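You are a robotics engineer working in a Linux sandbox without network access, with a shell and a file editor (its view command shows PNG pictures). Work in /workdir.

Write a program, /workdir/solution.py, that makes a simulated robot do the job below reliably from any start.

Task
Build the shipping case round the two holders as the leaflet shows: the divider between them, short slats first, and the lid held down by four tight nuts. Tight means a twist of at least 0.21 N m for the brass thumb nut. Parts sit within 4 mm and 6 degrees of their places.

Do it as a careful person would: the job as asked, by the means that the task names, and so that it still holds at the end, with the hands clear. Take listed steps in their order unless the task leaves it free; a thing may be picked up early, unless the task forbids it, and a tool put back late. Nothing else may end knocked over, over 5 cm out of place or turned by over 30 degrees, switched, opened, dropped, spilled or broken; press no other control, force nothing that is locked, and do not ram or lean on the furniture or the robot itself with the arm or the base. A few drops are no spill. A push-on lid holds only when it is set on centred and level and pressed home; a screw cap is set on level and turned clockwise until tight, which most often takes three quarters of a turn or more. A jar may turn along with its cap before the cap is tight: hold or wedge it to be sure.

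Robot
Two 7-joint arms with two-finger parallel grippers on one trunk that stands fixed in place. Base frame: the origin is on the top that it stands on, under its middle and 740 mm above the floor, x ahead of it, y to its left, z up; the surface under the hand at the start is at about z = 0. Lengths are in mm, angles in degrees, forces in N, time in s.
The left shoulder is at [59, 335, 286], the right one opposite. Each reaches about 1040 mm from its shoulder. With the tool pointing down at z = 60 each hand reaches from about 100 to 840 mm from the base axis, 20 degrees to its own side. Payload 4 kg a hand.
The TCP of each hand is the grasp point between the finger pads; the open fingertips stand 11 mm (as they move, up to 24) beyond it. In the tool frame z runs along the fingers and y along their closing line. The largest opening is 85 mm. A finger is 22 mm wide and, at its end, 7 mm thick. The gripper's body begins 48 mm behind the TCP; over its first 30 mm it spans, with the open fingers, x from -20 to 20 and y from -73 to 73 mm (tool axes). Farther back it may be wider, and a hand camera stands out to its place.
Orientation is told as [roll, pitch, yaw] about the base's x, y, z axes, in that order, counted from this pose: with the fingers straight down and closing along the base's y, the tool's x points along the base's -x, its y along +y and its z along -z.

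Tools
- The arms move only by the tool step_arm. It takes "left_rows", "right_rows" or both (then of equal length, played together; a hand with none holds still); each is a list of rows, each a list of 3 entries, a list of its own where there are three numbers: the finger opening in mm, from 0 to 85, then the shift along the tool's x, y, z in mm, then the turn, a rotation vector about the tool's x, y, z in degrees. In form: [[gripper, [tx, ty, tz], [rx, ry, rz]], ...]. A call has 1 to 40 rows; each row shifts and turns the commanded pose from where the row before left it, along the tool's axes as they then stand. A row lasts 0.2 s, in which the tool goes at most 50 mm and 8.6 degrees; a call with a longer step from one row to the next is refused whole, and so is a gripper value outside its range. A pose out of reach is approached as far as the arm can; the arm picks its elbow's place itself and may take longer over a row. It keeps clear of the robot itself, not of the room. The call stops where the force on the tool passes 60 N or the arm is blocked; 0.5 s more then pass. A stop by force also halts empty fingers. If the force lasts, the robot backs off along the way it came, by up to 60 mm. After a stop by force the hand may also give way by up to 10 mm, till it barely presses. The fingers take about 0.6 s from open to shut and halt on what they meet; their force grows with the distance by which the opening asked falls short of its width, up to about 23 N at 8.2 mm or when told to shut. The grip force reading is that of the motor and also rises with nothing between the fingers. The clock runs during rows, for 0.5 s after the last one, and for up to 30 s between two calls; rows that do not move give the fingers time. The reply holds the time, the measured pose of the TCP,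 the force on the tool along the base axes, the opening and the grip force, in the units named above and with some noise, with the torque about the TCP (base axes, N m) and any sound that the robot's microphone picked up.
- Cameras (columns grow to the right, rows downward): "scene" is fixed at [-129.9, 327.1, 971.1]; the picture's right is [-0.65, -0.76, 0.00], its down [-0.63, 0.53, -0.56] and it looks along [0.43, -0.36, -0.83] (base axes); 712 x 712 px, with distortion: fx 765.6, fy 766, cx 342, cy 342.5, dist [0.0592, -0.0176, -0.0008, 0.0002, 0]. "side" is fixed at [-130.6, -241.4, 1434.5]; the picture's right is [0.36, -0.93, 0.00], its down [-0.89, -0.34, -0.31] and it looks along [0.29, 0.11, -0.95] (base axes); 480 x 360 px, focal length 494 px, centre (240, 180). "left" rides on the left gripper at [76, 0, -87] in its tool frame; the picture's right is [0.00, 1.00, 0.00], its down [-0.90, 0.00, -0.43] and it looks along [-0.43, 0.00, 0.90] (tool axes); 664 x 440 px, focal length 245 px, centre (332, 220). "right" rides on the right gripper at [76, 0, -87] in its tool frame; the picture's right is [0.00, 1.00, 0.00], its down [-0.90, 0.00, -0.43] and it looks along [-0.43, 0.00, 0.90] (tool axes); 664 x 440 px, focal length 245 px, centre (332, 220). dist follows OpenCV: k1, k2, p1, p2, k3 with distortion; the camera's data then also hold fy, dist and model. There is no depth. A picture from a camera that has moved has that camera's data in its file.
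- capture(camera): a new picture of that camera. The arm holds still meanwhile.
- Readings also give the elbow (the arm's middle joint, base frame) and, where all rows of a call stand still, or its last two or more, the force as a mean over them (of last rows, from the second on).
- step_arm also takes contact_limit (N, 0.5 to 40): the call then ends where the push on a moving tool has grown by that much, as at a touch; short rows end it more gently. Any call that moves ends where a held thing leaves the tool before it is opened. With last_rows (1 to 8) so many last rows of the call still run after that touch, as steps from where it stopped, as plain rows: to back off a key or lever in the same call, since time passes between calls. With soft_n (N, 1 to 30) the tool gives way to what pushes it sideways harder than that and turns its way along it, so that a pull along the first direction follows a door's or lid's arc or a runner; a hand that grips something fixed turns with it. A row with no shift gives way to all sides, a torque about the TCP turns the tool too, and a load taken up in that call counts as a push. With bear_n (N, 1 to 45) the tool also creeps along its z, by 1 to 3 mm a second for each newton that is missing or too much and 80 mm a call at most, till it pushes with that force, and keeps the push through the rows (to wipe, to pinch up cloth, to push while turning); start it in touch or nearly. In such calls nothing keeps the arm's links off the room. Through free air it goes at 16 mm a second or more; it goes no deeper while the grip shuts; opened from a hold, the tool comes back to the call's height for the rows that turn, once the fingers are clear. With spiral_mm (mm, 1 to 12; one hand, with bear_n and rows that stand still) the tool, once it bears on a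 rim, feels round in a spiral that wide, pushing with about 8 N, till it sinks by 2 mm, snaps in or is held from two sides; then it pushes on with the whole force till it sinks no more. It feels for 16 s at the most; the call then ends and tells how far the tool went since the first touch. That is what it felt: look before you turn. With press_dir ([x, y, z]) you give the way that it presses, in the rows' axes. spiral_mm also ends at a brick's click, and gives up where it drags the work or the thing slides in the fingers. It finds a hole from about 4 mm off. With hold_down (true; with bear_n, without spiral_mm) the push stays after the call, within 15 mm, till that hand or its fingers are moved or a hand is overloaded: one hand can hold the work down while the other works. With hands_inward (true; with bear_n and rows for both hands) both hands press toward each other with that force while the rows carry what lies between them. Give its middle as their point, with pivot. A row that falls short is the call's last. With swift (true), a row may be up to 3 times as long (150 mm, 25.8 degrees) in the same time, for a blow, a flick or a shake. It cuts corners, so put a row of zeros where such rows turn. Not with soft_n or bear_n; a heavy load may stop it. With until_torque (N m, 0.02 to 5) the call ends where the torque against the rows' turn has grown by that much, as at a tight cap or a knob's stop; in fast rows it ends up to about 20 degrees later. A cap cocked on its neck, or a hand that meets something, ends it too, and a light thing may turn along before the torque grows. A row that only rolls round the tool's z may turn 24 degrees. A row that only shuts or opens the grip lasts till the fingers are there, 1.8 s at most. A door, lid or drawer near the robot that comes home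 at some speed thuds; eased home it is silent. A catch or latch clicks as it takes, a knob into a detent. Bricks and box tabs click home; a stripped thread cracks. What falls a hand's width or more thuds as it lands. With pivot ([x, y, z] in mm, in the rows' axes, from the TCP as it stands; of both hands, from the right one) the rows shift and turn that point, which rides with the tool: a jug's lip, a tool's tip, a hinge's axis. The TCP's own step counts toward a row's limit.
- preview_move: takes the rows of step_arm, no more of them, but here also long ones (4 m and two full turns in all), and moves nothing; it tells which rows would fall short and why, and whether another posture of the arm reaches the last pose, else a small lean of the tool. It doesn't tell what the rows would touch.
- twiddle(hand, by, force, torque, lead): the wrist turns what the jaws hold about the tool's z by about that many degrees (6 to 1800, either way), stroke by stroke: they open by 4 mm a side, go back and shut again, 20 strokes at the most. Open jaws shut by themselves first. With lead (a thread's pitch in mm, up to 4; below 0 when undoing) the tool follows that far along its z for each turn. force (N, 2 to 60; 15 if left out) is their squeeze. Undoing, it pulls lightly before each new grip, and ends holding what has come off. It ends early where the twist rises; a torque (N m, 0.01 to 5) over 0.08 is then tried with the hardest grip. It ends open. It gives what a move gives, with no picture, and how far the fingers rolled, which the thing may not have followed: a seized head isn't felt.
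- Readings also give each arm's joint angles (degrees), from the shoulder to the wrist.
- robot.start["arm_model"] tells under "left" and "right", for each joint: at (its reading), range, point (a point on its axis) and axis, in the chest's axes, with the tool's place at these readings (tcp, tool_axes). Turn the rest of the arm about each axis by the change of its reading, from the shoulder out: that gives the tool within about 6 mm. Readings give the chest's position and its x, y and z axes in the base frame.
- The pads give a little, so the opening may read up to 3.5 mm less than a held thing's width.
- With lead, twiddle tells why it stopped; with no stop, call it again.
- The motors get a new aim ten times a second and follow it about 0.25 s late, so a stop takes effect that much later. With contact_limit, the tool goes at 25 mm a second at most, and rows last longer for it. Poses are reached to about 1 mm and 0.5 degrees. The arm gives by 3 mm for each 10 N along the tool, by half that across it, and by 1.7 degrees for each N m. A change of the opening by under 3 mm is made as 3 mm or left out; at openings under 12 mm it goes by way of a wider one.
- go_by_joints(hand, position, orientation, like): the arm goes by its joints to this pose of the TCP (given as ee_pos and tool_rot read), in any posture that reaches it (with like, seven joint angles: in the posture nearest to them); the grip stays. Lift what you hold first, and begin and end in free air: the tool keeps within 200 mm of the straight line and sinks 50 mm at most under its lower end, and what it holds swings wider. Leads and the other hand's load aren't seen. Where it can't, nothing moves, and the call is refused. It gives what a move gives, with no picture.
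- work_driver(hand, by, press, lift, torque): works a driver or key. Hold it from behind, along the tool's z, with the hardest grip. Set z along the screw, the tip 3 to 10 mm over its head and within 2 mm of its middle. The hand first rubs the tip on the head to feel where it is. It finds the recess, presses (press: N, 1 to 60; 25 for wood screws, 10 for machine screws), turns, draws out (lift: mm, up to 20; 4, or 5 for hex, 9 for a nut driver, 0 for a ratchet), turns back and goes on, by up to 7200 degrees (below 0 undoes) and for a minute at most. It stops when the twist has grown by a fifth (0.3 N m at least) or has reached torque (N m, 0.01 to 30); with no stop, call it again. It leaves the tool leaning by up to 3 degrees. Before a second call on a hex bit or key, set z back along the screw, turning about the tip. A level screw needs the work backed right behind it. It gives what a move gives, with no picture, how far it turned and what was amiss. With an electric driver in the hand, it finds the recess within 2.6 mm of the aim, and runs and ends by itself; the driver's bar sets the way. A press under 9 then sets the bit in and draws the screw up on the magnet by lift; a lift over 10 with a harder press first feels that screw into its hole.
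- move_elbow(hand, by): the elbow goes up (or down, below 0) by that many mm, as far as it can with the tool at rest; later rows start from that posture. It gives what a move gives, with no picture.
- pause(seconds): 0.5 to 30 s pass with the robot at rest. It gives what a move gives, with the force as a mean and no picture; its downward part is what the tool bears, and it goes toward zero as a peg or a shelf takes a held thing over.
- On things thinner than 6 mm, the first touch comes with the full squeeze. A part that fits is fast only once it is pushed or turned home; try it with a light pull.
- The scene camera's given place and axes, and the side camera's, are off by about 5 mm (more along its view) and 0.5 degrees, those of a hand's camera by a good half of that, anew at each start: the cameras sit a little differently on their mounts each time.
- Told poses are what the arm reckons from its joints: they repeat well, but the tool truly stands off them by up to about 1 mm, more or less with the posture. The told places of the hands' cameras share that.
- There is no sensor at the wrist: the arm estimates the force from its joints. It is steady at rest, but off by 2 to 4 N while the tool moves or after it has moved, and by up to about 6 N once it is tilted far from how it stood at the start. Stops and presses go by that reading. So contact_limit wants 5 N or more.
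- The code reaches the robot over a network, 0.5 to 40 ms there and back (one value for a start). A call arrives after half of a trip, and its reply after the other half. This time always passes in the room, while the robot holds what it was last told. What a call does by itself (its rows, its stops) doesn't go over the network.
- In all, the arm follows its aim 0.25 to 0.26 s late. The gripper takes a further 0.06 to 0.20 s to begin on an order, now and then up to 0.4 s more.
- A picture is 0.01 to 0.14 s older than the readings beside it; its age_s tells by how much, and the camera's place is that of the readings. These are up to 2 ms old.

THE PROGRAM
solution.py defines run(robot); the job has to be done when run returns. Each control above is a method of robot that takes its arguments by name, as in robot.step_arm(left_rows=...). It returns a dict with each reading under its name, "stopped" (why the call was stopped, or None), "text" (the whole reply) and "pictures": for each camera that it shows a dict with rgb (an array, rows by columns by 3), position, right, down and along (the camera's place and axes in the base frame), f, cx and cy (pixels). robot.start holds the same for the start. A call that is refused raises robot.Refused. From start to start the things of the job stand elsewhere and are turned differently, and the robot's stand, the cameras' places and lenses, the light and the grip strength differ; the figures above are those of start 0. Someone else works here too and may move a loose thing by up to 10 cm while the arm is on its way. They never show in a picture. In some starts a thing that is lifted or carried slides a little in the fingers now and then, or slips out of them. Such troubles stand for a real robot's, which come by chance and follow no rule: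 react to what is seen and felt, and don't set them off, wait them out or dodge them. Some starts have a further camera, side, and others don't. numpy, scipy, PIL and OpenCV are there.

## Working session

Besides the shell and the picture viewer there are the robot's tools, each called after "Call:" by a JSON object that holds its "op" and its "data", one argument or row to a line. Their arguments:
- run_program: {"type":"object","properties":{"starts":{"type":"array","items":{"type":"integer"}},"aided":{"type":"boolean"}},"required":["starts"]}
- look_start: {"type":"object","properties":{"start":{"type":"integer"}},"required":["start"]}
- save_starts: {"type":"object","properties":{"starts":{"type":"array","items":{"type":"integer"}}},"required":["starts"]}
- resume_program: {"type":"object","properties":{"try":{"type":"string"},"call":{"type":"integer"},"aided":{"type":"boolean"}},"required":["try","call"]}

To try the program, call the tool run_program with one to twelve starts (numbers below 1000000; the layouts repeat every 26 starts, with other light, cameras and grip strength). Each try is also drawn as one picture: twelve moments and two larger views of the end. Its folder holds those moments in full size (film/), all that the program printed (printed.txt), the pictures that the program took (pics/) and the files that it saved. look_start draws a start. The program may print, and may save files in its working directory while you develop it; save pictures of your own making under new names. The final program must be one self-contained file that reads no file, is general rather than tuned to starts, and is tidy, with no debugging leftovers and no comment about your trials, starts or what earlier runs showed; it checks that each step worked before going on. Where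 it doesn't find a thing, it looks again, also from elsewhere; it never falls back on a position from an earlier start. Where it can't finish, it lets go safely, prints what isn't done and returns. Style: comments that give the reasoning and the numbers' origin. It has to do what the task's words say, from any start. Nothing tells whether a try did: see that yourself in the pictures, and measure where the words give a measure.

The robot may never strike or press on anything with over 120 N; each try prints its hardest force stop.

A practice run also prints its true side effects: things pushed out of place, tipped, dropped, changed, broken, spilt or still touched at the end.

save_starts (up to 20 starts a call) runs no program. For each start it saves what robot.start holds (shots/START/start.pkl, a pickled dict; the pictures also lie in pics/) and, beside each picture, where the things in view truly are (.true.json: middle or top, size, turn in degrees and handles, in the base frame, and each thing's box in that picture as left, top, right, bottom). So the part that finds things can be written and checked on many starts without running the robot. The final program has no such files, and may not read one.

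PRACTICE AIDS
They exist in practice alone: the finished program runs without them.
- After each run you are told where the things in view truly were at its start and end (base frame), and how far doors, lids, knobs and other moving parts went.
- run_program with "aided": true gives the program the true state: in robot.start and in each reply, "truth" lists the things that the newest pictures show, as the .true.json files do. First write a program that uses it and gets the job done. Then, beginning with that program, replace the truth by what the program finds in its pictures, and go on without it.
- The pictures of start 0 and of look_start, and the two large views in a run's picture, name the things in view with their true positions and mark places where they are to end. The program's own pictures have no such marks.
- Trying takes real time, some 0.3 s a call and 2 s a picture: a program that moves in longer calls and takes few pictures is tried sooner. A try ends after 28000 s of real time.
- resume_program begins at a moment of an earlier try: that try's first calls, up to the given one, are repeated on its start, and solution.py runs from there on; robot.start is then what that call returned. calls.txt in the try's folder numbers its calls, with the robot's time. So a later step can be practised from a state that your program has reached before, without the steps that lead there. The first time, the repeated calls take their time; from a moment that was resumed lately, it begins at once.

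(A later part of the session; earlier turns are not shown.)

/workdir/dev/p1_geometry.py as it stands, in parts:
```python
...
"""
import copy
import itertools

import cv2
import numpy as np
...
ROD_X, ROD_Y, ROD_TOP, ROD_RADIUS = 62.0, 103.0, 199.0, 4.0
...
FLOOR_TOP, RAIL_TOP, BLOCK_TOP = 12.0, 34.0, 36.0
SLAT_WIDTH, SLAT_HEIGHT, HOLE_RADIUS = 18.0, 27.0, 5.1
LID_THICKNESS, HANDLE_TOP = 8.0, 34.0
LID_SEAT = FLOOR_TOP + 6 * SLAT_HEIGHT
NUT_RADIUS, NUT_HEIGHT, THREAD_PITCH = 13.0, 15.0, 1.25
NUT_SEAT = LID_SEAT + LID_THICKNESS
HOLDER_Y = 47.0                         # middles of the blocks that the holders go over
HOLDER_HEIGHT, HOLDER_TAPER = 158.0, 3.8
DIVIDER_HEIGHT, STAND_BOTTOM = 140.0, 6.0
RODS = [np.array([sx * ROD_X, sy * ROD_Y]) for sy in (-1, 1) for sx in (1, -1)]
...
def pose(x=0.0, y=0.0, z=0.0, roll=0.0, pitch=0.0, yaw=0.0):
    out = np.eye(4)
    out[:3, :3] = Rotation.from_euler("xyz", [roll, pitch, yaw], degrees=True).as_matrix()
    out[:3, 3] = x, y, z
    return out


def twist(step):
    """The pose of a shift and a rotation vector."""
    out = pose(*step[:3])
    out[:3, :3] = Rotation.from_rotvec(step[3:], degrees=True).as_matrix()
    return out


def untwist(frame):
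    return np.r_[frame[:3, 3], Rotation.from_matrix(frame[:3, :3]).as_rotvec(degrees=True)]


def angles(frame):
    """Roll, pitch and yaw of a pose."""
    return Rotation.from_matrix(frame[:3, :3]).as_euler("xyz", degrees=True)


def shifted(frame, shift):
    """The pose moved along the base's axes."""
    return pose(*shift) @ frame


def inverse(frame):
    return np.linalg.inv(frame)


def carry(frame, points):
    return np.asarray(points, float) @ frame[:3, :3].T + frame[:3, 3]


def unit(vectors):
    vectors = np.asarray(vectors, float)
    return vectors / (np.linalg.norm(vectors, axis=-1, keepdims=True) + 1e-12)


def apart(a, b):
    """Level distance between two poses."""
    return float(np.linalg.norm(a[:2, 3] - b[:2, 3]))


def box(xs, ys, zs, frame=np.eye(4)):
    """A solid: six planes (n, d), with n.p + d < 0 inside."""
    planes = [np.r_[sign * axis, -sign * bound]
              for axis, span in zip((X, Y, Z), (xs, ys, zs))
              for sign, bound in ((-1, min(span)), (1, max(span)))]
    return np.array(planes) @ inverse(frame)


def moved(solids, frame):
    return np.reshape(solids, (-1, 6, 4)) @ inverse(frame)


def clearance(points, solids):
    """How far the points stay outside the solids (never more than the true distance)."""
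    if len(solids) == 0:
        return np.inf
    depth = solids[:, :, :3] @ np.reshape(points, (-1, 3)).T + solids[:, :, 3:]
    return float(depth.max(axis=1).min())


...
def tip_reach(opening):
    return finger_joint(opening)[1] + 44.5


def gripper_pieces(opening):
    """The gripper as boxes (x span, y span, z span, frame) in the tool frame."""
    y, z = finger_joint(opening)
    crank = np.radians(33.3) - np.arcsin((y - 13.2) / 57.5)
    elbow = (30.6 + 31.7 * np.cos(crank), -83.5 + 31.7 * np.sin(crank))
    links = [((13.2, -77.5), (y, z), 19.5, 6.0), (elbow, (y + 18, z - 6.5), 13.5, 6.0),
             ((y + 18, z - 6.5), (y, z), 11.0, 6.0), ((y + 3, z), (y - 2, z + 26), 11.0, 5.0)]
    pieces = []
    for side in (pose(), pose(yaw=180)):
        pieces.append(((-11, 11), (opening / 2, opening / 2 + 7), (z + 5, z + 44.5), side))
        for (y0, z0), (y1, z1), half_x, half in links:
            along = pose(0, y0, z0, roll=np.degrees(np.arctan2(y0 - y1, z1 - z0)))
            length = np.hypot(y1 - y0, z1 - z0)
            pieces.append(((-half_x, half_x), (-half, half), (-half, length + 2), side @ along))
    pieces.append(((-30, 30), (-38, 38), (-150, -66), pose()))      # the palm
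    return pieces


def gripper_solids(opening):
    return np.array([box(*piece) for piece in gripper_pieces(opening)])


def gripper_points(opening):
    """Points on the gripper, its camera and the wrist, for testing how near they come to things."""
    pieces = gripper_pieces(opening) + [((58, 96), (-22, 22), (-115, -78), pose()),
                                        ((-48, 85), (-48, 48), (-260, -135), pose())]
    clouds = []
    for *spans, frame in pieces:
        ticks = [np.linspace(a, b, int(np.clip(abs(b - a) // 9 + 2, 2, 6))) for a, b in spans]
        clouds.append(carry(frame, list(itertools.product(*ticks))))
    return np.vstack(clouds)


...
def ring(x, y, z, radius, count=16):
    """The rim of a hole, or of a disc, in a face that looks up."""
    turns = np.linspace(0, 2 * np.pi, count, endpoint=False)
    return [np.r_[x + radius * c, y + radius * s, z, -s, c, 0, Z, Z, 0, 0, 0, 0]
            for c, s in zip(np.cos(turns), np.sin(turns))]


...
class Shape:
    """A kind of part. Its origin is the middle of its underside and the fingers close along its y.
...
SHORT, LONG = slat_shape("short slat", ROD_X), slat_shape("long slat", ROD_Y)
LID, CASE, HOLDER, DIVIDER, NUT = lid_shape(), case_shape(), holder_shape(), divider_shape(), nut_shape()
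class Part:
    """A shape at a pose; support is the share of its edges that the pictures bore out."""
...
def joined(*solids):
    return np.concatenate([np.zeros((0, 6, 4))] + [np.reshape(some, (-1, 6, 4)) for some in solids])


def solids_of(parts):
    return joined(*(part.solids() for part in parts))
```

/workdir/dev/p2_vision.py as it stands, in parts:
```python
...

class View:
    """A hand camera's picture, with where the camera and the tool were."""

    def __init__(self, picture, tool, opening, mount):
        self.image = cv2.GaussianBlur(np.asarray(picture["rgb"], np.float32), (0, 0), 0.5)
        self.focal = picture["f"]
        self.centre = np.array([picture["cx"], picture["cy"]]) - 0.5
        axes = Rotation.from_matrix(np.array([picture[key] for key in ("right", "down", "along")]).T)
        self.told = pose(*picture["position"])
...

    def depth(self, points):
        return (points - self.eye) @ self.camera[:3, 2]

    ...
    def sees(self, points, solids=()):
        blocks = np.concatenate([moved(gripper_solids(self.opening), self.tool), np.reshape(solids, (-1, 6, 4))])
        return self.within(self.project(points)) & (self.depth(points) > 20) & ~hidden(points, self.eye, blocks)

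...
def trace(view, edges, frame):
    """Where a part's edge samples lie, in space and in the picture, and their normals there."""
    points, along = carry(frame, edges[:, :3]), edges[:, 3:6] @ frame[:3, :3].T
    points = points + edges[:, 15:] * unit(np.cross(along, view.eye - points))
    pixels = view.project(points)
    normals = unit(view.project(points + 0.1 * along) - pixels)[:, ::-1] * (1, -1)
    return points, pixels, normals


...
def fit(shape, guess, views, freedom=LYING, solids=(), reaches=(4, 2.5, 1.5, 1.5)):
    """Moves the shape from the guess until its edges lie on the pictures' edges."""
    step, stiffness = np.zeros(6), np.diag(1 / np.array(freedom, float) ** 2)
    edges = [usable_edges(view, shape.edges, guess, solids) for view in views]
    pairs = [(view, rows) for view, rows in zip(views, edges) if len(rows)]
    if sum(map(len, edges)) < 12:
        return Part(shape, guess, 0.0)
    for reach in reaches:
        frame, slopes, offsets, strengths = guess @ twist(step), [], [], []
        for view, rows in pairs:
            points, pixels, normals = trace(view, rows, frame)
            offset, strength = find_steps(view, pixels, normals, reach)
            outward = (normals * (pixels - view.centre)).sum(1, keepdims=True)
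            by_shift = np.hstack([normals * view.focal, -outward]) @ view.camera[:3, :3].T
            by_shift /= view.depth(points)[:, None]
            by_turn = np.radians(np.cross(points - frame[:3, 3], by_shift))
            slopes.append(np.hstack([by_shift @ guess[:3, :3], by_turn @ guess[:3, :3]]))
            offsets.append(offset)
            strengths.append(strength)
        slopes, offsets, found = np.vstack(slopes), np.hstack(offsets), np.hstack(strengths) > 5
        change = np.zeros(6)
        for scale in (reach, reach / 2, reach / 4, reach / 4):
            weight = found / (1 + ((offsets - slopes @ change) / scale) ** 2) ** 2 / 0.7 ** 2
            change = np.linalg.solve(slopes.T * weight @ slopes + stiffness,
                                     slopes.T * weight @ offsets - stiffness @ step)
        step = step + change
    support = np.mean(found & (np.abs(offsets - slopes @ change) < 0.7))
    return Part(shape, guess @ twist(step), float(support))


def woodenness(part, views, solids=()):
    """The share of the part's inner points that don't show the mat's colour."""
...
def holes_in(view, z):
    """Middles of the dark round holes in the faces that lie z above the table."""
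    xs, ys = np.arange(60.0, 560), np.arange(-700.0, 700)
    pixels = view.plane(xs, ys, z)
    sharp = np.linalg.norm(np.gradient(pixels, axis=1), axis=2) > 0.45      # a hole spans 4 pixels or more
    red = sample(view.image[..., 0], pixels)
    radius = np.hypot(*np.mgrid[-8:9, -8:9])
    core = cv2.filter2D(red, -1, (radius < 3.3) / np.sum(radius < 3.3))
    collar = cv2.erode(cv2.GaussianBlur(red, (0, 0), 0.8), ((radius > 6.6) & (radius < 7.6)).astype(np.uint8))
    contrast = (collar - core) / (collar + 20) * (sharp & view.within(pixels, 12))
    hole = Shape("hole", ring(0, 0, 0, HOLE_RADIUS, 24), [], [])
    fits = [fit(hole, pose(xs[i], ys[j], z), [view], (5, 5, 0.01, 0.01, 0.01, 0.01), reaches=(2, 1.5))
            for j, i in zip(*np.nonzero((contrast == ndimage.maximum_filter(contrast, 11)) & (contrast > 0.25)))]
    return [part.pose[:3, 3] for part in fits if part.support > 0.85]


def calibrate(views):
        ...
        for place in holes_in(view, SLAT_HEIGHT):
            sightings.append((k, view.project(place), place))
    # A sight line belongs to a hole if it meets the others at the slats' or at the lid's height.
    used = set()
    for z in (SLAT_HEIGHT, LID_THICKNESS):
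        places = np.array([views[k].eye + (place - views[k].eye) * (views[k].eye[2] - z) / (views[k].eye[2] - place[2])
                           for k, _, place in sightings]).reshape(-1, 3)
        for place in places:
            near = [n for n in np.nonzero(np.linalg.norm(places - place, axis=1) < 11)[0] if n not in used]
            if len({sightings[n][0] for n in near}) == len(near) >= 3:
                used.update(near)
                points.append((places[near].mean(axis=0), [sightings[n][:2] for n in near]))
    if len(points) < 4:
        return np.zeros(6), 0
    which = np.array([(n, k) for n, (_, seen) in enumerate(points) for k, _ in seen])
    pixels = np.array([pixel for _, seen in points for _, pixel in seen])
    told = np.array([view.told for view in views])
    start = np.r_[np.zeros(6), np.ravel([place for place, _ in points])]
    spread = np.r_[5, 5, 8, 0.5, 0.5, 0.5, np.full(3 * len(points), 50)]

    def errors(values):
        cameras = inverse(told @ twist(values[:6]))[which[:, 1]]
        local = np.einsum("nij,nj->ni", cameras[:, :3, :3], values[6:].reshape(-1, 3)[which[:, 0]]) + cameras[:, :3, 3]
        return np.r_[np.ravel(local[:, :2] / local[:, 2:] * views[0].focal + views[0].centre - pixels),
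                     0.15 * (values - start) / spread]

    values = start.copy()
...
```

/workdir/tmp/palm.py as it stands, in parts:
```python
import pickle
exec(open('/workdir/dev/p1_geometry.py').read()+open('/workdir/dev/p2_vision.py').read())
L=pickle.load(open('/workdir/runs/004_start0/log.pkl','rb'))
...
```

View /workdir/tmp/a.jpg

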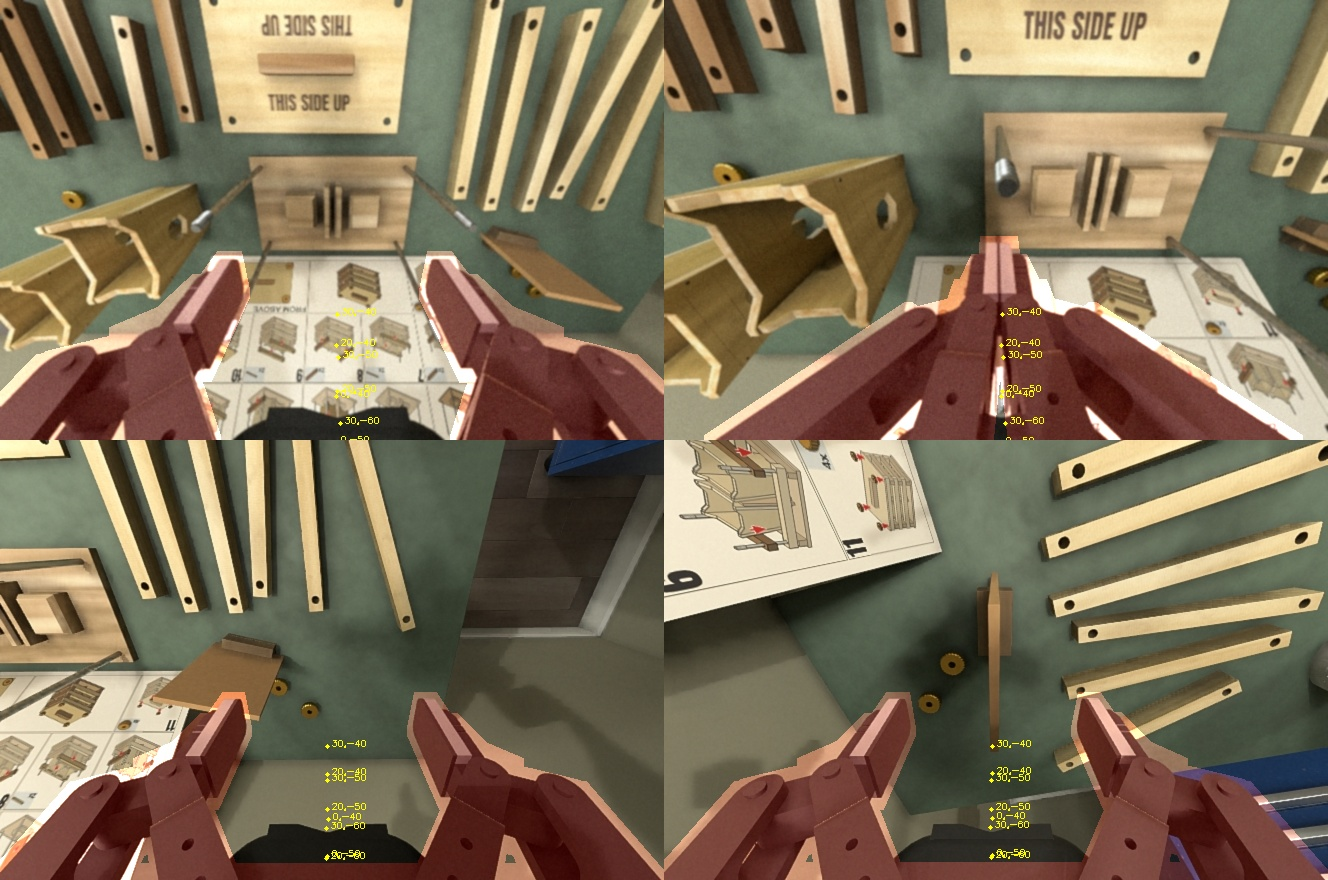

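```bash
cd /workdir && python3 - <<'E'
p=open('dev/p1_geometry.py').read()
p=p.replace("pieces.append(((-30, 30), (-38, 38), (-150, -66), pose()))      # the palm","pieces.append(((-38, 38), (-38, 38), (-150, -64), pose()))      # the palm")
open('dev/p1_geometry.py','w').write(p)

p=open('dev/p2_vision.py').read()
a=p.index("class View:"); b=p.index("    def depth(self, points):")
p=p[:a]+'''def camera_pose(picture):
    frame = pose(*picture["position"])
    frame[:3, :3] = Rotation.from_matrix(np.array([picture[key] for key in ("right", "down", "along")]).T).as_matrix()
    return frame


class View:
    """A hand camera's picture. holder is the camera's told pose on the tool, mount the correction
    to that, and load the solids of what the fingers hold, in the tool frame."""

    def __init__(self, picture, holder, mount, opening, load=()):
        self.image = cv2.GaussianBlur(np.asarray(picture["rgb"], np.float32), (0, 0), 0.5)
        self.focal = picture["f"]
        self.centre = np.array([picture["cx"], picture["cy"]]) - 0.5
        self.told = camera_pose(picture)
        self.camera, self.tool = self.told @ twist(mount), self.told @ inverse(holder)
        self.opening, self.load = opening, load
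        # Wood and brass are redder than the green mat, whose own tint depends on the camera.
        red, green = self.image[..., 0], self.image[..., 1]
        warmth = (red - green) / (red + green + 20)
        self.warmth = warmth - np.percentile(warmth[:240][green[:240] > 40], 12)

    @property
    def eye(self):
        return self.camera[:3, 3]

    def from_tool(self, tool):
        """The same camera with the tool at another pose."""
        view = copy.copy(self)
        view.camera, view.tool = tool @ inverse(self.tool) @ self.camera, tool
        return view

    def in_hand(self):
        """The view counted from the tool, for looking at what rides in the fingers."""
        view = self.from_tool(pose())
        view.load = ()
        return view

'''+p[b:]
p=p.replace("blocks = np.concatenate([moved(gripper_solids(self.opening), self.tool), np.reshape(solids, (-1, 6, 4))])",
 "blocks = joined(moved(joined(gripper_solids(round(self.opening)), self.load), self.tool), solids)")
p=p.replace("edges[:, 15:] * unit","edges[:, 15:16] * unit")
p=p.replace('''    support = np.mean(found & (np.abs(offsets - slopes @ change) < 0.7))
''','''    agrees, groups = found & (np.abs(offsets - slopes @ change) < 0.7), np.vstack(edges)[:, 16]
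    support = min([agrees.mean()] + [agrees[groups == k].mean() + 0.3 for k in set(groups) if np.sum(groups == k) > 5])
''')
p=p.replace('hole = Shape("hole", ring(0, 0, 0, HOLE_RADIUS, 24), [], [])','hole = Shape("hole", [ring(0, 0, 0, HOLE_RADIUS, 24)])')
p=p.replace("axis=1) < 11)[0] if n not in used]","axis=1) < 15)[0] if n not in used]")
p=p.replace("spread = np.r_[5, 5, 8, 0.5, 0.5, 0.5, np.full(3 * len(points), 50)]","spread = np.r_[5, 5, 8, 0.5, 0.5, 0.5, np.tile([50, 50, 3], len(points))]")
open('dev/p2_vision.py','w').write(p)

p=open('dev/p1_geometry.py').read()
p=p.replace("import copy\nimport itertools\n","import copy\nimport functools\nimport itertools\n")
p=p.replace("def gripper_solids(opening):","@functools.cache\ndef gripper_solids(opening):").replace("def gripper_points(opening):","@functools.cache\ndef gripper_points(opening):")
open('dev/p1_geometry.py','w').write(p)
E
cat > dev/p3_arm.py <<'E'
# ---------------------------------------------------------------- moving

DOWN = pose(pitch=180)                  # the tool's axes at roll, pitch and yaw zero
UPPER_ARM, FOREARM, WRIST = 421.0, 314.0, 310.0     # from the arm model; the last one ends at the TCP
TRAVEL_Z = ROD_TOP + 18                 # nothing on the table is taller than the rods
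TOUCH = 8                               # N; the force reading is off by up to 4 N in motion


class Trouble(Exception):
    """A step didn't go as planned. It may be tried again after a new look."""


class Arm:
    """One hand: where it is, what it holds, and how to move it and look with it."""

    def __init__(self, robot, name):
        self.robot, self.name, self.side = robot, name, 1 if name == "left" else -1
        start = robot.start
        self.shoulder = np.add(start["chest position"], start["arm_model"][name]["point"][1])
        self.read(start)
        self.grip = float(np.clip(self.opening, 0, 85))
        self.holder = inverse(self.tool) @ camera_pose(start["pictures"][name])
        self.mount, self.calibrated = np.zeros(6), False
        self.load = None                # the part in the fingers, with its pose in the tool frame

    def read(self, reply):
        self.tool = pose(*reply[self.name + "_ee_pos"], *reply[self.name + "_tool_rot"]) @ DOWN
        self.opening = reply[self.name + "_grip_width"]
        return reply

    def look(self):
        picture = self.robot.capture(camera=self.name)["pictures"][self.name]
        return View(picture, self.holder, self.mount, self.opening, self.load.solids() if self.load else ())

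    def coordinates(self, tool):
        """Position and angles. The yaw is counted within the last joint's range, whose middle lies
        140 degrees round from the arm's own direction, so that no move winds past that joint's stop."""
        roll, pitch, yaw = angles(tool @ DOWN)
        middle = self.middle_yaw(tool)
        return np.r_[tool[:3, 3], roll, pitch, middle + (yaw - middle + 180) % 360 - 180]

    def middle_yaw(self, tool):
        x, y, _ = carry(tool, -WRIST * Z) - self.shoulder
        return np.degrees(np.arctan2(y, x)) + 140 * self.side

    def strain(self, tool):
        """How near the pose is to the joints' limits; it is in reach below 1. The elbow's range
        keeps the wrist 243 to 734 mm from the shoulder, and the wrist bends by up to 117 degrees."""
        line = carry(tool, -WRIST * Z) - self.shoulder
        length, out = np.linalg.norm(line), unit(line)
        cosine = np.clip((FOREARM ** 2 + length ** 2 - UPPER_ARM ** 2) / (2 * FOREARM * length), -1, 1)
        forearm = out * cosine - unit(Z - out[2] * out) * np.sqrt(1 - cosine ** 2)
        bend = np.degrees(np.arccos(forearm @ tool[:3, 2]))
        return max(abs(length - 488) / 236, bend / 112, abs(self.coordinates(tool)[5] - self.middle_yaw(tool)) / 170)

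    def rows(self, targets, step):
        """Rows along straight lines, with a half step at each end for a gentle start and stop. They
        are counted from the measured pose, so the joints' lag never adds up from move to move."""
        rows, at = [], self.tool
        for target in targets:
            start, end = self.coordinates(at), self.coordinates(target)
            span = max(np.linalg.norm((end - start)[:3]) / step, np.linalg.norm((end - start)[3:]) / 7.5)
            count = int(np.ceil(span))
            for share in [1] if count < 2 else np.minimum((np.arange(count + 1) + 0.5) / count, 1):
                after = pose(*(start + share * (end - start))) @ DOWN
                row = untwist(inverse(at) @ after)
                rows.append([self.grip, row[:3].tolist(), row[3:].tolist()])
                at = after
        return rows

    def play(self, rows, **options):
        """Plays the rows; gives the reason if they were stopped."""
        for first in range(0, len(rows), 40):
            stopped = self.read(self.robot.step_arm(**{self.name + "_rows": rows[first:first + 40]}, **options))["stopped"]
            if self.load and self.opening < self.load.shape.width - 4:
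                name, self.load = self.load.shape.name, None
                raise Trouble(f"the {name} slipped out of the fingers")
            if stopped:
                return stopped
        return None

    def move(self, *targets, step=48):
        """Through free air."""
        stopped = self.play(self.rows(targets, step))
        miss = untwist(inverse(targets[-1]) @ self.tool)
        if stopped or np.linalg.norm(miss[:3]) > 10 or np.linalg.norm(miss[3:]) > 3:
            raise Trouble(f"the {self.name} hand didn't get where it was sent: {stopped or 'out of reach'}")

    def feel(self, target, force=TOUCH):
        """Slowly toward the target; True if a touch ended the move."""
        return self.play(self.rows([target], 5), contact_limit=force) is not None

    def set_grip(self, opening):
        self.grip = float(opening)
        self.play([[self.grip, [0, 0, 0], [0, 0, 0]]])

    def lowest(self, tool):
        """Height of the lowest point of the fingers and their load."""
        points = gripper_points(round(self.opening))
        if self.load:
            points = np.vstack([points, carry(self.load.pose, self.load.shape.feet)])
        return carry(tool, points)[:, 2].min()

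    def aloft(self, tool):
        """The pose raised until fingers and load clear everything on the table."""
        return shifted(tool, max(TRAVEL_Z - self.lowest(tool), 0) * Z)

    def travel(self, target):
        """Up, across and down to the target."""
        up, over = self.aloft(self.tool), self.aloft(target)
        way = [up] * (up[2, 3] > self.tool[2, 3] + 3) + [over] * (over[2, 3] > target[2, 3] + 3)
        self.move(*way, target)

    def park(self):
        """To its own side, clear of where the other hand works."""
        rest = pose(420, 500 * self.side, 300, yaw=40 * self.side) @ DOWN
        if apart(self.tool, rest) > 30:
            self.travel(rest)


E
cat > dev/p4_job.py <<'E'
# ---------------------------------------------------------------- planning

def pinch(bottom, top, width, tilt):
    """The tool on an upright bar: as deep as 3 mm over its bottom, so that the bar doesn't swing
    in the pads (which are 22 mm wide), and leaning by tilt with the pads centred on the bar."""
    tip = bottom + 3 + 11 * np.sin(np.radians(tilt))
    return pose(-(top - tip) / 2 * np.tan(np.radians(tilt)), 0, tip, pitch=tilt) @ DOWN @ pose(z=-tip_reach(width))


def grasps(shape):
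    """Tool poses in the part's frame, each with a cost. A lean of about 20 degrees lifts the camera
    over the part, and lets the arm fold far enough to reach the table beside its own shoulder."""
    turns = [pose(), pose(yaw=180)]
    if shape is HOLDER:                 # by a wide board, which leans outward
        wall = pose(0, 35.6, 140, roll=-HOLDER_TAPER)
        return [(turn @ wall @ flip @ DOWN, 0) for turn in turns for flip in turns]
    if shape is DIVIDER:
        return [(turn @ pose(z=DIVIDER_HEIGHT - 2) @ DOWN, 0) for turn in turns]
    if shape is NUT:
        return [(pose(yaw=yaw) @ pinch(-0.5, NUT_HEIGHT, shape.width, 0), 0) for yaw in range(0, 360, 20)]
    bottom, top = (LID_THICKNESS, HANDLE_TOP) if shape is LID else (0, SLAT_HEIGHT)
    return [(turn @ pinch(bottom, top, shape.width, tilt), abs(tilt - 20) / 25)
            for turn in turns for tilt in (0, 10, 20, 27, 34)]


class Step:
    """One part to put in. seat is its pose in the case's frame; its underside meets what guides
    it at the height entry, and it is let go at the height release."""

    def __init__(self, shape, seat, entry, release=None):
        self.shape, self.seat, self.entry = shape, seat, entry
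        self.release = seat[2, 3] if release is None else release


def leaflet_steps():
    steps = [Step(DIVIDER, pose(z=FLOOR_TOP), RAIL_TOP)]
    steps += [Step(HOLDER, pose(0, side * HOLDER_Y, FLOOR_TOP), BLOCK_TOP) for side in (1, -1)]
    # No finger fits beside the holders, so a slat is let go just over their rims, once the rods
    # are right through it; they guide it the rest of the way.
    free = HOLDER_HEIGHT + FLOOR_TOP - 2
    for layer in range(3):
        z = FLOOR_TOP + 2 * layer * SLAT_HEIGHT
        steps += [Step(SHORT, pose(0, side * ROD_Y, z), ROD_TOP, free) for side in (1, -1)]
        steps += [Step(LONG, pose(side * ROD_X, 0, z + SLAT_HEIGHT, yaw=90), ROD_TOP, free) for side in (1, -1)]
    steps.append(Step(LID, pose(z=LID_SEAT, yaw=90), ROD_TOP))
    return steps + [Step(NUT, pose(x, y, NUT_SEAT), ROD_TOP) for x, y in RODS]


# x, y, z, pitch and yaw for the left hand, mirrored for the right one. The camera looks on its half
# of the table from all round, which is what shows how it is mounted.
SURVEY = [(400, 470, 270, 25, 10), (500, 400, 320, 15, 70), (420, 430, 290, 0, 150),
          (350, 250, 260, 10, 130), (330, 170, 270, 20, 60), (480, 130, 330, 20, 0)]
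HELD = (4, 1.0, 3, 0.5, 4, 0.5)         # how far a fit may move a part between the flat pads
LEAST = {CASE: 0.5, DIVIDER: 0.6, HOLDER: 0.55, LID: 0.65, SHORT: 0.7, LONG: 0.7, NUT: 0.5}


# ---------------------------------------------------------------- the job

class Job:
    def __init__(self, robot):
        self.arms = [Arm(robot, "right"), Arm(robot, "left")]
        self.steps = leaflet_steps()    # those still to do
        self.case = None
        self.built = []                 # parts in the case, posed in its frame
        self.loose = []                 # parts on the table
        # The arms' columns and the camera mast
        self.fixed = joined(*(box((x - 50, x + 50), (y - 50, y + 50), (0, 340))
                              for x, y, _ in [arm.shoulder for arm in self.arms] + [(0, 0, 0)]))

    # ---- what is where

    def in_case(self):
        return moved(solids_of(self.built), self.case.pose) if self.case else joined()

    def obstacles(self, but=None):
        parts = [part for part in self.loose + [self.case] if part not in (but, None)]
        return joined(solids_of(parts), self.in_case(), self.fixed)

    def make_way_for(self, arm):
        for other in self.arms:
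            if other is not arm:
                other.park()

    def survey(self, arm):
        """Looks over the arm's half of the table and notes afresh what lies there."""
        self.make_way_for(arm)
        arm.grip, views = 85.0, []
        for x, y, z, pitch, yaw in SURVEY:
            arm.travel(pose(x, y * arm.side, z, 0, pitch, yaw * arm.side) @ DOWN)
            views.append(arm.look())
        if not arm.calibrated:
            arm.mount, sightings = calibrate(views)
            if sightings < 25:
                raise Trouble(f"the {arm.name} camera saw too few holes to be calibrated")
            arm.calibrated = True
            for view in views:
                view.camera = view.told @ twist(arm.mount)
        if self.case is None:
            found = detect(CASE, views, (250, 560, -260, 260), 1, least=LEAST[CASE])
            if not found:
                raise Trouble("the case's floor wasn't found")
            self.case = found[0]
            # The leaflet stands behind the case and leans back by 30 degrees.
            x, y = self.case.pose[:2, 3]
            self.fixed = joined(self.fixed, box((0, 5), (-220, 220), (0, 310), pose(x + 97, y, pitch=30)))
        middle = self.case.pose[1, 3]
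        region = (110, 660, *sorted((middle - 110 * arm.side, 690 * arm.side)))
        self.loose = [part for part in self.loose if (part.pose[1, 3] - middle) * arm.side < 0]
        # Nuts are small and hide easily, so they are sought once the table is clear.
        shapes = [NUT] if self.steps[0].shape is NUT else [HOLDER, DIVIDER, LID, LONG, SHORT]
        for shape in shapes:
            count = sum(step.shape is shape for step in self.steps)
            others = [part for part in self.loose if part.shape is not shape]
            solids = joined(solids_of(others), self.in_case(), self.case.solids())
            for part in detect(shape, views, region, count, solids, LEAST[shape]) if count else []:
                self.loose = [old for old in self.loose if old.shape is not shape or apart(old.pose, part.pose) > 12]
                self.loose.append(part)

    def refit(self, part, views):
        """Brings the pose of a part on the table up to date; False if it isn't there."""
        new = fit(part.shape, part.pose, views, solids=self.obstacles(but=part), reaches=(7, 4, 2.5, 1.5, 1.5))
        if new.support < LEAST[part.shape] - 0.1 or woodenness(new, views, self.obstacles(but=part)) < 0.6:
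            return False
        part.pose = new.pose
        return True

    def locate_case(self, views):
        new = fit(CASE, self.case.pose, views, solids=self.in_case(), reaches=(7, 4, 2.5, 1.5, 1.5))
        if new.support < LEAST[CASE] - 0.1:
            raise Trouble("the case isn't where it was")
        self.case = new

    def locate_load(self, arm):
        """Takes a picture and finds how the part now lies in the fingers."""
        view = arm.look()
        shape, inside = arm.load.shape, [view.in_hand()]
        best = fit(shape, arm.load.pose, inside, HELD, reaches=(7, 4, 2.5, 1.5, 1.5))
        if best.support < 0.7:          # it may have slid or swung between the pads
            for dx, dz, swing in itertools.product((-10, 0, 10), (0, 7), (-16, -8, 0, 8, 16)):
                guess = pose(dx, 0, dz + 12, pitch=swing) @ pose(z=-12) @ arm.load.pose
                other = fit(shape, guess, inside, HELD, reaches=(10, 7, 4, 2.5, 1.5, 1.5))
                if other.support > best.support + 0.05:
                    best = other
        if best.support < 0.35:
            raise Trouble(f"the {shape.name} can't be made out in the fingers")
        arm.load, view.load = best, best.solids()
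        return view

    # ---- taking a part from the table

    def tool_at(self, seat, held, height):
        """The tool's pose that has the held part over its seat, with its underside at that height."""
        return self.case.pose @ shifted(seat, (height - seat[2, 3]) * Z) @ inverse(held)

    def best_seat(self, arm, step, held):
        """The part fits either way round (a nut any way): the cost and pose of the easiest one."""
        options = []
        solids = joined(self.in_case(), self.fixed)
        for yaw in range(0, 360, step.shape.period or 20):
            seat = step.seat @ pose(yaw=yaw)
            low, high = (self.tool_at(seat, held, z) for z in (step.release, TRAVEL_Z + 10))
            strain = max(arm.strain(low), arm.strain(high))
            if strain < 1 and clearance(carry(low, gripper_points(round(step.shape.width) + 8)), solids) > 0.5:
                turn = abs(arm.coordinates(high)[5] - arm.middle_yaw(high)) if step.shape is NUT else 0
                options.append((3 * strain ** 12 + turn / 100, seat))
        return min(options, key=lambda option: option[0], default=(np.inf, None))

    def plan(self, step):
        """The arm, part, grasp and finger opening that do the step with most room to spare."""
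        plans = []
        for arm in self.arms:
            parts = [part for part in self.loose if part.shape is step.shape
                     and (part.pose[1, 3] - self.case.pose[1, 3]) * arm.side > -110]
            for grasp, cost in grasps(step.shape) if parts and arm.calibrated else []:
                cost += self.best_seat(arm, step, inverse(grasp))[0]
                for part in parts if cost < np.inf else []:
                    tool, solids = part.pose @ grasp, self.obstacles(but=part)
                    strain = max(arm.strain(tool), arm.strain(shifted(tool, TRAVEL_Z * Z)))
                    for spare in (20, 13, 8) if strain < 1 else ():
                        opening = round(step.shape.width) + spare
                        room = min(clearance(carry(tool, gripper_points(opening)), solids), spare / 2)
                        if room > 0.5:
                            plans.append((cost + 3 * strain ** 12 + 4 / room, arm, part, grasp, opening))
        return min(plans, key=lambda plan: plan[0])[1:] if plans else None

    def pick(self, arm, part, grasp, opening):
        """The part may have been moved since it was last seen, so it is found again from high up,
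        from just over it, and once more between the open fingers."""
        def still_there(views):
            if not self.refit(part, views):
                raise Trouble(f"the {part.shape.name} isn't where it was")

        arm.grip = float(opening)
        hover = shifted(part.pose @ grasp, 42 * Z)
        arm.travel(arm.aloft(hover))
        views = [arm.look()]
        still_there(views)
        if arm.tool[2, 3] > hover[2, 3] + 20:
            arm.move(shifted(part.pose @ grasp, 42 * Z))
            views.append(arm.look())
            still_there(views[-1:])
            still_there(views)
        if arm.feel(part.pose @ grasp):
            raise Trouble(f"the fingers met something on the way down to the {part.shape.name}")
        still_there([arm.look()] + views[-1:])
        if np.linalg.norm((part.pose @ grasp - arm.tool)[:3, 3]) > 1.2:
            arm.feel(part.pose @ grasp)
        arm.set_grip(0)
        if abs(arm.opening - part.shape.width) > 2.5:
            arm.set_grip(opening)
            raise Trouble(f"the fingers didn't close on the {part.shape.name}")
        self.loose.remove(part)
        arm.load = Part(part.shape, inverse(grasp))
        arm.move(shifted(arm.tool, 25 * Z), arm.aloft(arm.tool))

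    # ---- putting it in

    def vantages(self, arm, view, hover):
        """Poses near hover from which, with that from hover itself, the camera sees all four rods
        past the fingers and their load."""
        rods = carry(self.case.pose, [(x, y, z) for x, y in RODS for z in np.linspace(40, ROD_TOP - 2, 24)])
        corners = carry(arm.load.pose, 1.25 * arm.load.shape.feet)

        def sight(tool):
            there = view.from_tool(tool)
            return (there.sees(rods, self.in_case()) / np.linalg.norm(rods - there.eye, axis=1)).reshape(4, -1).sum(1)

        tools = [shifted(hover, shift) for shift in itertools.product(*[(-150, -100, -50, 0, 50, 100, 150)] * 2, (15, 70))]
        tools = [tool for tool in tools if arm.strain(tool) < 0.97
                 and clearance(carry(tool, np.vstack([gripper_points(20), corners])), self.fixed) > 30]
        sights, seen, chosen = [sight(tool) for tool in tools], sight(hover), []
        while tools and len(chosen) < 2 and (not chosen or seen.min() < 0.01):
            k = np.argmax([np.sum(np.sqrt(seen + more)) for more in sights])
            chosen.append(tools[k])
            seen = seen + sights[k]
        return sorted(chosen, key=lambda tool: apart(tool, arm.tool))

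    def misfit(self, arm, seat):
        """How far the held part's feet are off their places sideways, and their heights."""
        feet = carry(inverse(self.case.pose) @ arm.tool @ arm.load.pose, arm.load.shape.feet)
        return np.linalg.norm((feet - carry(seat, arm.load.shape.feet))[:, :2], axis=1).max(), feet[:, 2]

    def line_up(self, arm, step):
        """Brings the held part to just over where it begins to engage; gives the seat aimed at."""
        view = self.locate_load(arm)
        _, seat = self.best_seat(arm, step, arm.load.pose)
        if seat is None:
            raise Trouble(f"the {step.shape.name} can't be brought to its place in this grip")
        views = []
        for tool in self.vantages(arm, view, self.tool_at(seat, arm.load.pose, TRAVEL_Z)):
            arm.travel(tool)
            views.append(arm.look())
        self.locate_case(views)
        arm.travel(self.tool_at(seat, arm.load.pose, TRAVEL_Z))
        self.locate_case(views + [self.locate_load(arm)])
        if step.entry < ROD_TOP:
            if arm.feel(self.tool_at(seat, arm.load.pose, step.entry + 16)):
                raise Trouble(f"the {step.shape.name} met something on its way down")
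            self.locate_load(arm)
        # The joints stick by about 0.6 mm, so the aim is corrected in short moves that all go down.
        for gap in (9, 5, 3, 2):
            arm.feel(self.tool_at(seat, arm.load.pose, step.entry + gap))
            if gap < 9 and self.misfit(arm, seat)[0] < 0.8:
                break
        return seat

    def insert(self, arm, step):
        seat = self.line_up(arm, step)
        drops = step.release > step.seat[2, 3]
        arm.feel(self.tool_at(seat, arm.load.pose, step.release - (0 if drops else 3)))
        self.locate_load(arm)
        off, heights = self.misfit(arm, seat)
        if off > 4 or heights.max() > step.release + (8 if drops else 3):
            arm.feel(arm.aloft(arm.tool), 2 * TOUCH)
            return False
        arm.load = None
        arm.set_grip(step.shape.width + 8)
        arm.move(arm.aloft(shifted(arm.tool, 30 * Z)))
        check = fit(step.shape, self.case.pose @ step.seat, [arm.look()], (1.5, 1.5, 1, 0.5, 0.5, 1), self.in_case())
        return True

    def do_step(self, step):
        plan = self.plan(step)
        if plan is None:
            raise Trouble(f"no {step.shape.name} to be had")
        arm = plan[0]
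        self.make_way_for(arm)
        self.pick(*plan)
        for _ in range(4):
            if self.insert(arm, step):
                self.built.append(Part(step.shape, step.seat))
                self.steps.remove(step)
                return
        raise Trouble("doesn't go in")

    def run(self):
        if self.case is None:
            for arm in self.arms:
                self.survey(arm)
        while self.steps and self.steps[0].shape is not NUT:
            self.do_step(self.steps[0])


def run(robot):
    Job(robot).run()
E
cat > dev/tail.py <<'E'


# ================================================================ debugging (dev builds only)
import pickle, time, traceback, os, base64
_LOG = open("log.txt", "w"); _FITS = []; _VIEWS = []; _T0 = time.time()
_SHAPES = {s.name: s for s in globals().values() if isinstance(s, Shape)}
def _say(*a):
    print(*a, file=_LOG); _LOG.flush()
def _fmt(T, tool=False):
    return "(%.1f %.1f %.1f | %.1f %.1f %.1f)" % (*T[:3, 3], *angles(T @ DOWN if tool else T))

class _Proxy:
    def __init__(s, robot, n):
        s._r, s.n, s.start, s.Refused, s.t = robot, n, robot.start, robot.Refused, 0
    def __getattr__(s, name):
        def call(**kw):
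            s.n += 1
            out = getattr(s._r, name)(**kw)
            if name == "capture": return out
            if name == "preview_move": _say("#%d preview" % s.n, out["text"][:600]); return out
            h = kw.get("hand") or ("left" if "left_rows" in kw else "right")
            s.t = out["time"]
            extra = [l for l in out["text"].split("\n") if l.startswith("heard") or (name != "step_arm" and not l.startswith(("left", "right", "chest", "time")))]
            _say("#%d t%.0f %s %s" % (s.n, s.t, name, h), {k: (len(v) if k.endswith("rows") else v) for k, v in kw.items() if k != "hand"}, out[h + "_ee_pos"], out[h + "_tool_rot"],
                 "F", out[h + "_ft_force"], "M", out[h + "_moment"], "w", out[h + "_grip_width"], "q", np.round(out[h + "_joint angles"]).astype(int).tolist(), (out["stopped"] or "")[:150], extra or "")
            return out
        return call

_look = Arm.look
def _look2(self):
    v = _look(self); v.id = self.robot.n
    _VIEWS.append(dict(id=v.id, hand=self.name, told=v.told, holder=self.holder, mount=self.mount.copy(), opening=v.opening, load=v.load))
    return v
Arm.look = _look2
_fit = fit; _quiet = [0]
def fit(shape, guess, views, *a, **k):
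    p = _fit(shape, guess, views, *a, **k)
    if not _quiet[0] and shape.name != "hole":
        inh = bool(np.allclose(views[0].tool, np.eye(4)))
        _FITS.append(dict(shape=shape.name, guess=guess, pose=p.pose, support=p.support, views=[v.id for v in views], in_hand=inh, a=a, k=k))
        _say("   fit%d" % (len(_FITS) - 1), shape.name, "hand" if inh else "", [v.id for v in views], _fmt(p.pose), "moved", np.round(untwist(inverse(guess) @ p.pose), 1).tolist(), "s%.2f" % p.support)
    return p
_detect = detect
def detect(shape, *a, **k):
    _quiet[0] += 1; t = time.time()
    try: ps = _detect(shape, *a, **k)
    finally: _quiet[0] -= 1
    _say("   detect", shape.name, "%.1fs" % (time.time() - t), *[_fmt(p.pose) + "s%.2f" % p.support for p in ps])
    return ps
_calibrate = calibrate
def calibrate(views):
    m = _calibrate(views); _say("   calibrate", np.round(m[0], 2), m[1]); return m
_misfit = Job.misfit
def _misfit2(self, *a):
    m = _misfit(self, *a); _say("   misfit %.2f" % m[0], np.round(m[1], 1)); return m
Job.misfit = _misfit2
_tinit = Trouble.__init__
def _tinit2(self, *a):
    _tinit(self, *a); _say("!! TROUBLE", *a)
Trouble.__init__ = _tinit2

def _pp(p): return p and (p.shape.name, p.pose, p.support)
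def _up(p): return p and Part(_SHAPES[p[0]], p[1], p[2])
def _dump(job):
    d = {k: v for k, v in vars(job).items() if k not in ("arms", "steps", "case", "built", "loose", "robot")}
    return dict(rest=d, left=len(job.steps), case=_pp(job.case), built=list(map(_pp, job.built)), loose=list(map(_pp, job.loose)),
                arms=[{k: (_pp(v) if k == "load" else v) for k, v in vars(a).items() if k != "robot"} for a in job.arms])
def _restore(robot, d):
    job = Job.__new__(Job); vars(job).update(d["rest"]); job.robot = robot
    job.steps = leaflet_steps()[-d["left"]:]; job.case = _up(d["case"]); job.built = list(map(_up, d["built"])); job.loose = list(map(_up, d["loose"]))
    job.arms = []
    for a in d["arms"]:
        arm = Arm.__new__(Arm); vars(arm).update(a); arm.robot = robot; arm.load = _up(a["load"]); arm.read(robot.start); job.arms.append(arm)
    return job
_STATES = {}
def _mark(job, what):
    n = job.arms[0].robot.n; _STATES[n] = _dump(job)
    _say("== call %d real %.0fs:" % (n, time.time() - _T0), what)
def _marked(name):
    f = getattr(Job, name)
    def g(self, *a, **k):
        _mark(self, "%s, %d steps left, next %s" % (name, len(self.steps), self.steps[0].shape.name if self.steps else "")); return f(self, *a, **k)
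    setattr(Job, name, g)
for _n in ("do_step", "survey", "insert", "screw_on"):
    if hasattr(Job, _n): _marked(_n)

_RESUME = None
def experiment(job): job.run()
#EXPERIMENT
def run(robot):
    job = None
    try:
        if _RESUME:
            n, d = pickle.loads(base64.b64decode(_RESUME)); proxy = _Proxy(robot, n); job = _restore(proxy, d)
        else:
            proxy = _Proxy(robot, 0); job = Job(proxy)
        experiment(job)
    except Exception:
        traceback.print_exc(); _say(traceback.format_exc())
    finally:
        if job: _mark(job, "end")
        pickle.dump(dict(fits=_FITS, views=_VIEWS, states=_STATES), open("log.pkl", "wb"))
        print("end: real %.0f s, robot %.0f s, %d calls, %d steps left" % (time.time() - _T0, proxy.t, proxy.n, len(job.steps)))
E
cat > dev/build.py <<'E'
"""build.py [final | debug [RUN CALL] [exp=FILE]]"""
import sys, pickle, base64, glob
d='/workdir/dev/'
src=''.join(open(d+f).read() for f in ('p1_geometry.py','p2_vision.py','p3_arm.py','p4_job.py'))
args=[a for a in sys.argv[1:] if '=' not in a]; opts=dict(a.split('=') for a in sys.argv[1:] if '=' in a)
if args and args[0]=='debug':
    tail=open(d+'tail.py').read()
    if len(args)>2:
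        S=pickle.load(open(glob.glob(f'/workdir/runs/{int(args[1]):03d}_*/log.pkl')[0],'rb'))['states']; n=int(args[2])
        tail=tail.replace('_RESUME = None','_RESUME = %r'%base64.b64encode(pickle.dumps((n,S[n]))))
    if 'exp' in opts: tail=tail.replace('#EXPERIMENT',open(d+opts['exp']).read())
    src+=tail
open('/workdir/solution.py','w').write(src)
compile(src,'solution.py','exec'); print(len(src.split('\n')),'lines')
E
python3 dev/build.py debug; head -20 runs/006_start0/calls.txt | cut -c1-200; grep -n capture runs/005_start0/calls.txt | head -3; ls runs/005_start0/pics | head -4
```

```text
1111 lines
1 2.2 s step_arm
2 4.7 s step_arm
3 5.4 s step_arm
4 6.1 s step_arm
5 6.8 s step_arm
6 7.6 s step_arm
7 8.3 s step_arm
8 9.0 s step_arm
9 9.7 s step_arm
10 10.4 s step_arm
11 11.2 s step_arm
12 11.9 s step_arm
13 12.6 s step_arm
14 13.3 s step_arm
15 14.1 s step_arm
16 14.8 s step_arm
17 15.5 s step_arm
18 16.2 s step_arm
19 16.9 s step_arm
20 16.9 s preview_move
25:25 26.3 s capture
27:27 27.0 s capture
29:29 28.6 s capture
000_left.json
000_left.png
000_right.json
000_right.png
```

```bash
cd /workdir && cat > dev/t3.py <<'E'
import pickle,json,glob,time,sys
exec(''.join(open('/workdir/dev/'+f).read() for f in ('p1_geometry.py','p2_vision.py','p3_arm.py','p4_job.py')))
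class R: pass
names={'case floor':CASE,'short slat':SHORT,'long slat':LONG,'waxed holder':HOLDER,'card divider':DIVIDER}
for i in map(int,sys.argv[1:]):
    r=R(); r.start=pickle.load(open(f'/workdir/shots/{i}/start.pkl','rb')); job=Job(r)
    th={}
    for f in glob.glob(f'/workdir/shots/{i}/pics/*.true.json'):
        for t in json.load(open(f))['things']: th[t['name'],tuple(t['centre'])]=t
    for t in th.values():
        sh=names[t['name']]; yaw=t['yaw']+(90 if (sh is CASE) else 0)+(90 if sh is HOLDER and t['size'][0]<t['size'][1] else 0)
        p=Part(sh,pose(*t['centre'][:2],sh.rest,yaw=yaw))
        if sh is CASE: job.case=p
        else: job.loose.append(p)
    x,y=job.case.pose[:2,3]; job.loose.append(Part(LID,pose(220,y,yaw=90)))
    job.fixed = joined(job.fixed, box((0, 5), (-220, 220), (0, 310), pose(x + 97, y, pitch=30)))
    for a in job.arms: a.calibrated=True
    out=[]; t=time.time()
    for st in list(job.steps[:-4]):
        pl=job.plan(st)
        if pl is None: out.append(st.shape.name[:2]+':NONE'); 
        else:
            arm,part,g,op=pl; tool=part.pose@g; c,seat=job.best_seat(arm,st,inverse(g)); pt=job.tool_at(seat,inverse(g),st.release)
            room=clearance(carry(tool,gripper_points(op)),job.obstacles(but=part))
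            out.append('%s:%s t%.0f y%.0f>%.0f s%.2f/%.2f o%d r%.0f'%(st.shape.name[:2],arm.name[0],arm.coordinates(tool)[4],arm.coordinates(tool)[5],arm.coordinates(pt)[5],arm.strain(tool),arm.strain(pt),op,min(room,99)))
            job.loose.remove(part)
        job.built.append(Part(st.shape,st.seat)); job.steps.remove(st)
    print(i,'y0',y,'%.0fs'%(time.time()-t),' | '.join(out))
E
python3 dev/t3.py 0 1 2 3
```

```text
0 y0 -110.0 2s di:l t-0 y76>0 s0.44/0.57 o26 r73 | ho:r t-0 y-174>-180 s0.44/0.51 o28 r35 | ho:r t-0 y-175>0 s0.42/0.71 o28 r73 | sh:r t20 y-5>-180 s0.82/0.55 o38 r10 | sh:r t27 y-1>-180 s0.80/0.79 o38 r29 | lo:l t20 y3>90 s0.75/0.47 o38 r14 | lo:l t20 y21>90 s0.76/0.37 o38 r81 | sh:r t27 y2>-180 s0.91/0.58 o38 r13 | sh:r t-0 y-176>-180 s0.88/0.48 o38 r18 | lo:l t20 y-5>90 s0.73/0.47 o38 r8 | lo:l t20 y3>90 s0.66/0.37 o38 r16 | sh:r t27 y0>-180 s0.94/0.58 o26 r5 | sh:r t20 y-3>-180 s0.98/0.65 o38 r88 | lo:l t20 y3>90 s0.57/0.47 o31 r8 | lo:l t20 y4>90 s0.61/0.37 o38 r39 | li:l t20 y90>90 s0.48/0.44 o38 r46
1 y0 6.0 2s di:l t-0 y93>183 s0.42/0.51 o26 r49 | ho:r t-0 y-166>3 s0.39/0.59 o28 r41 | ho:r t-0 y-183>3 s0.47/0.64 o28 r51 | sh:r t27 y-19>-177 s0.79/0.61 o38 r17 | sh:r t20 y1>-177 s0.76/0.48 o26 r6 | lo:l t20 y-2>93 s0.71/0.43 o38 r13 | lo:l t20 y-3>93 s0.73/0.36 o31 r6 | sh:r t20 y4>-177 s0.83/0.59 o38 r11 | sh:r t27 y-1>-177 s0.83/0.56 o31 r5 | lo:l t20 y-1>93 s0.77/0.43 o38 r10 | lo:l t20 y0>93 s0.81/0.36 o38 r8 | sh:r t27 y0>-177 s0.88/0.61 o38 r17 | sh:r t20 y-13>-177 s0.92/0.48 o38 r32 | lo:l t20 y0>93 s0.86/0.43 o38 r15 | lo:l t20 y5>93 s0.92/0.36 o38 r33 | li:r t10 y-90>-87 s0.67/0.49 o38 r39
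2 y0 90.0 3s di:l t-0 y270>0 s0.75/0.62 o26 r82 | ho:NONE | ho:r t-0 y-189>-180 s0.38/0.49 o28 r59 | sh:r t20 y0>-180 s0.68/0.63 o38 r12 | sh:r t20 y22>-180 s0.70/0.55 o38 r17 | lo:l t20 y1>90 s0.77/0.46 o31 r7 | lo:l t20 y-3>90 s0.83/0.48 o31 r7 | sh:r t20 y-17>-180 s0.80/0.63 o38 r24 | sh:r t20 y-2>-180 s0.83/0.55 o38 r8 | lo:l t-0 y177>90 s0.80/0.55 o38 r23 | lo:l t20 y0>90 s0.86/0.48 o31 r4 | sh:r t34 y-2>-180 s0.75/0.67 o38 r29 | sh:r t20 y-7>-180 s0.51/0.55 o26 r2 | lo:l t20 y-1>90 s0.91/0.46 o38 r17 | lo:l t20 y5>90 s0.93/0.48 o38 r99 | li:r t20 y-90>-90 s0.57/0.43 o38 r46
3 y0 -25.0 1s di:l t-0 y105>2 s0.43/0.54 o26 r65 | ho:r t-0 y-155>-178 s0.40/0.56 o28 r9 | ho:r t-0 y-182>-178 s0.38/0.41 o28 r78 | sh:r t20 y0>-178 s0.69/0.58 o38 r8 | sh:r t20 y2>-178 s0.74/0.50 o38 r10 | lo:l t20 y9>92 s0.64/0.44 o38 r11 | lo:l t20 y0>92 s0.86/0.35 o31 r6 | sh:r t20 y4>-178 s0.80/0.58 o38 r14 | sh:r t20 y1>-178 s0.85/0.50 o31 r9 | lo:l t20 y-2>92 s0.83/0.44 o38 r20 | lo:l t20 y-1>92 s0.75/0.35 o26 r4 | sh:r t20 y0>-178 s0.90/0.58 o26 r3 | sh:NONE | lo:l t20 y1>92 s0.72/0.44 o38 r62 | lo:l t20 y-2>92 s0.93/0.35 o38 r61 | li:l t20 y90>92 s0.80/0.41 o38 r39
```

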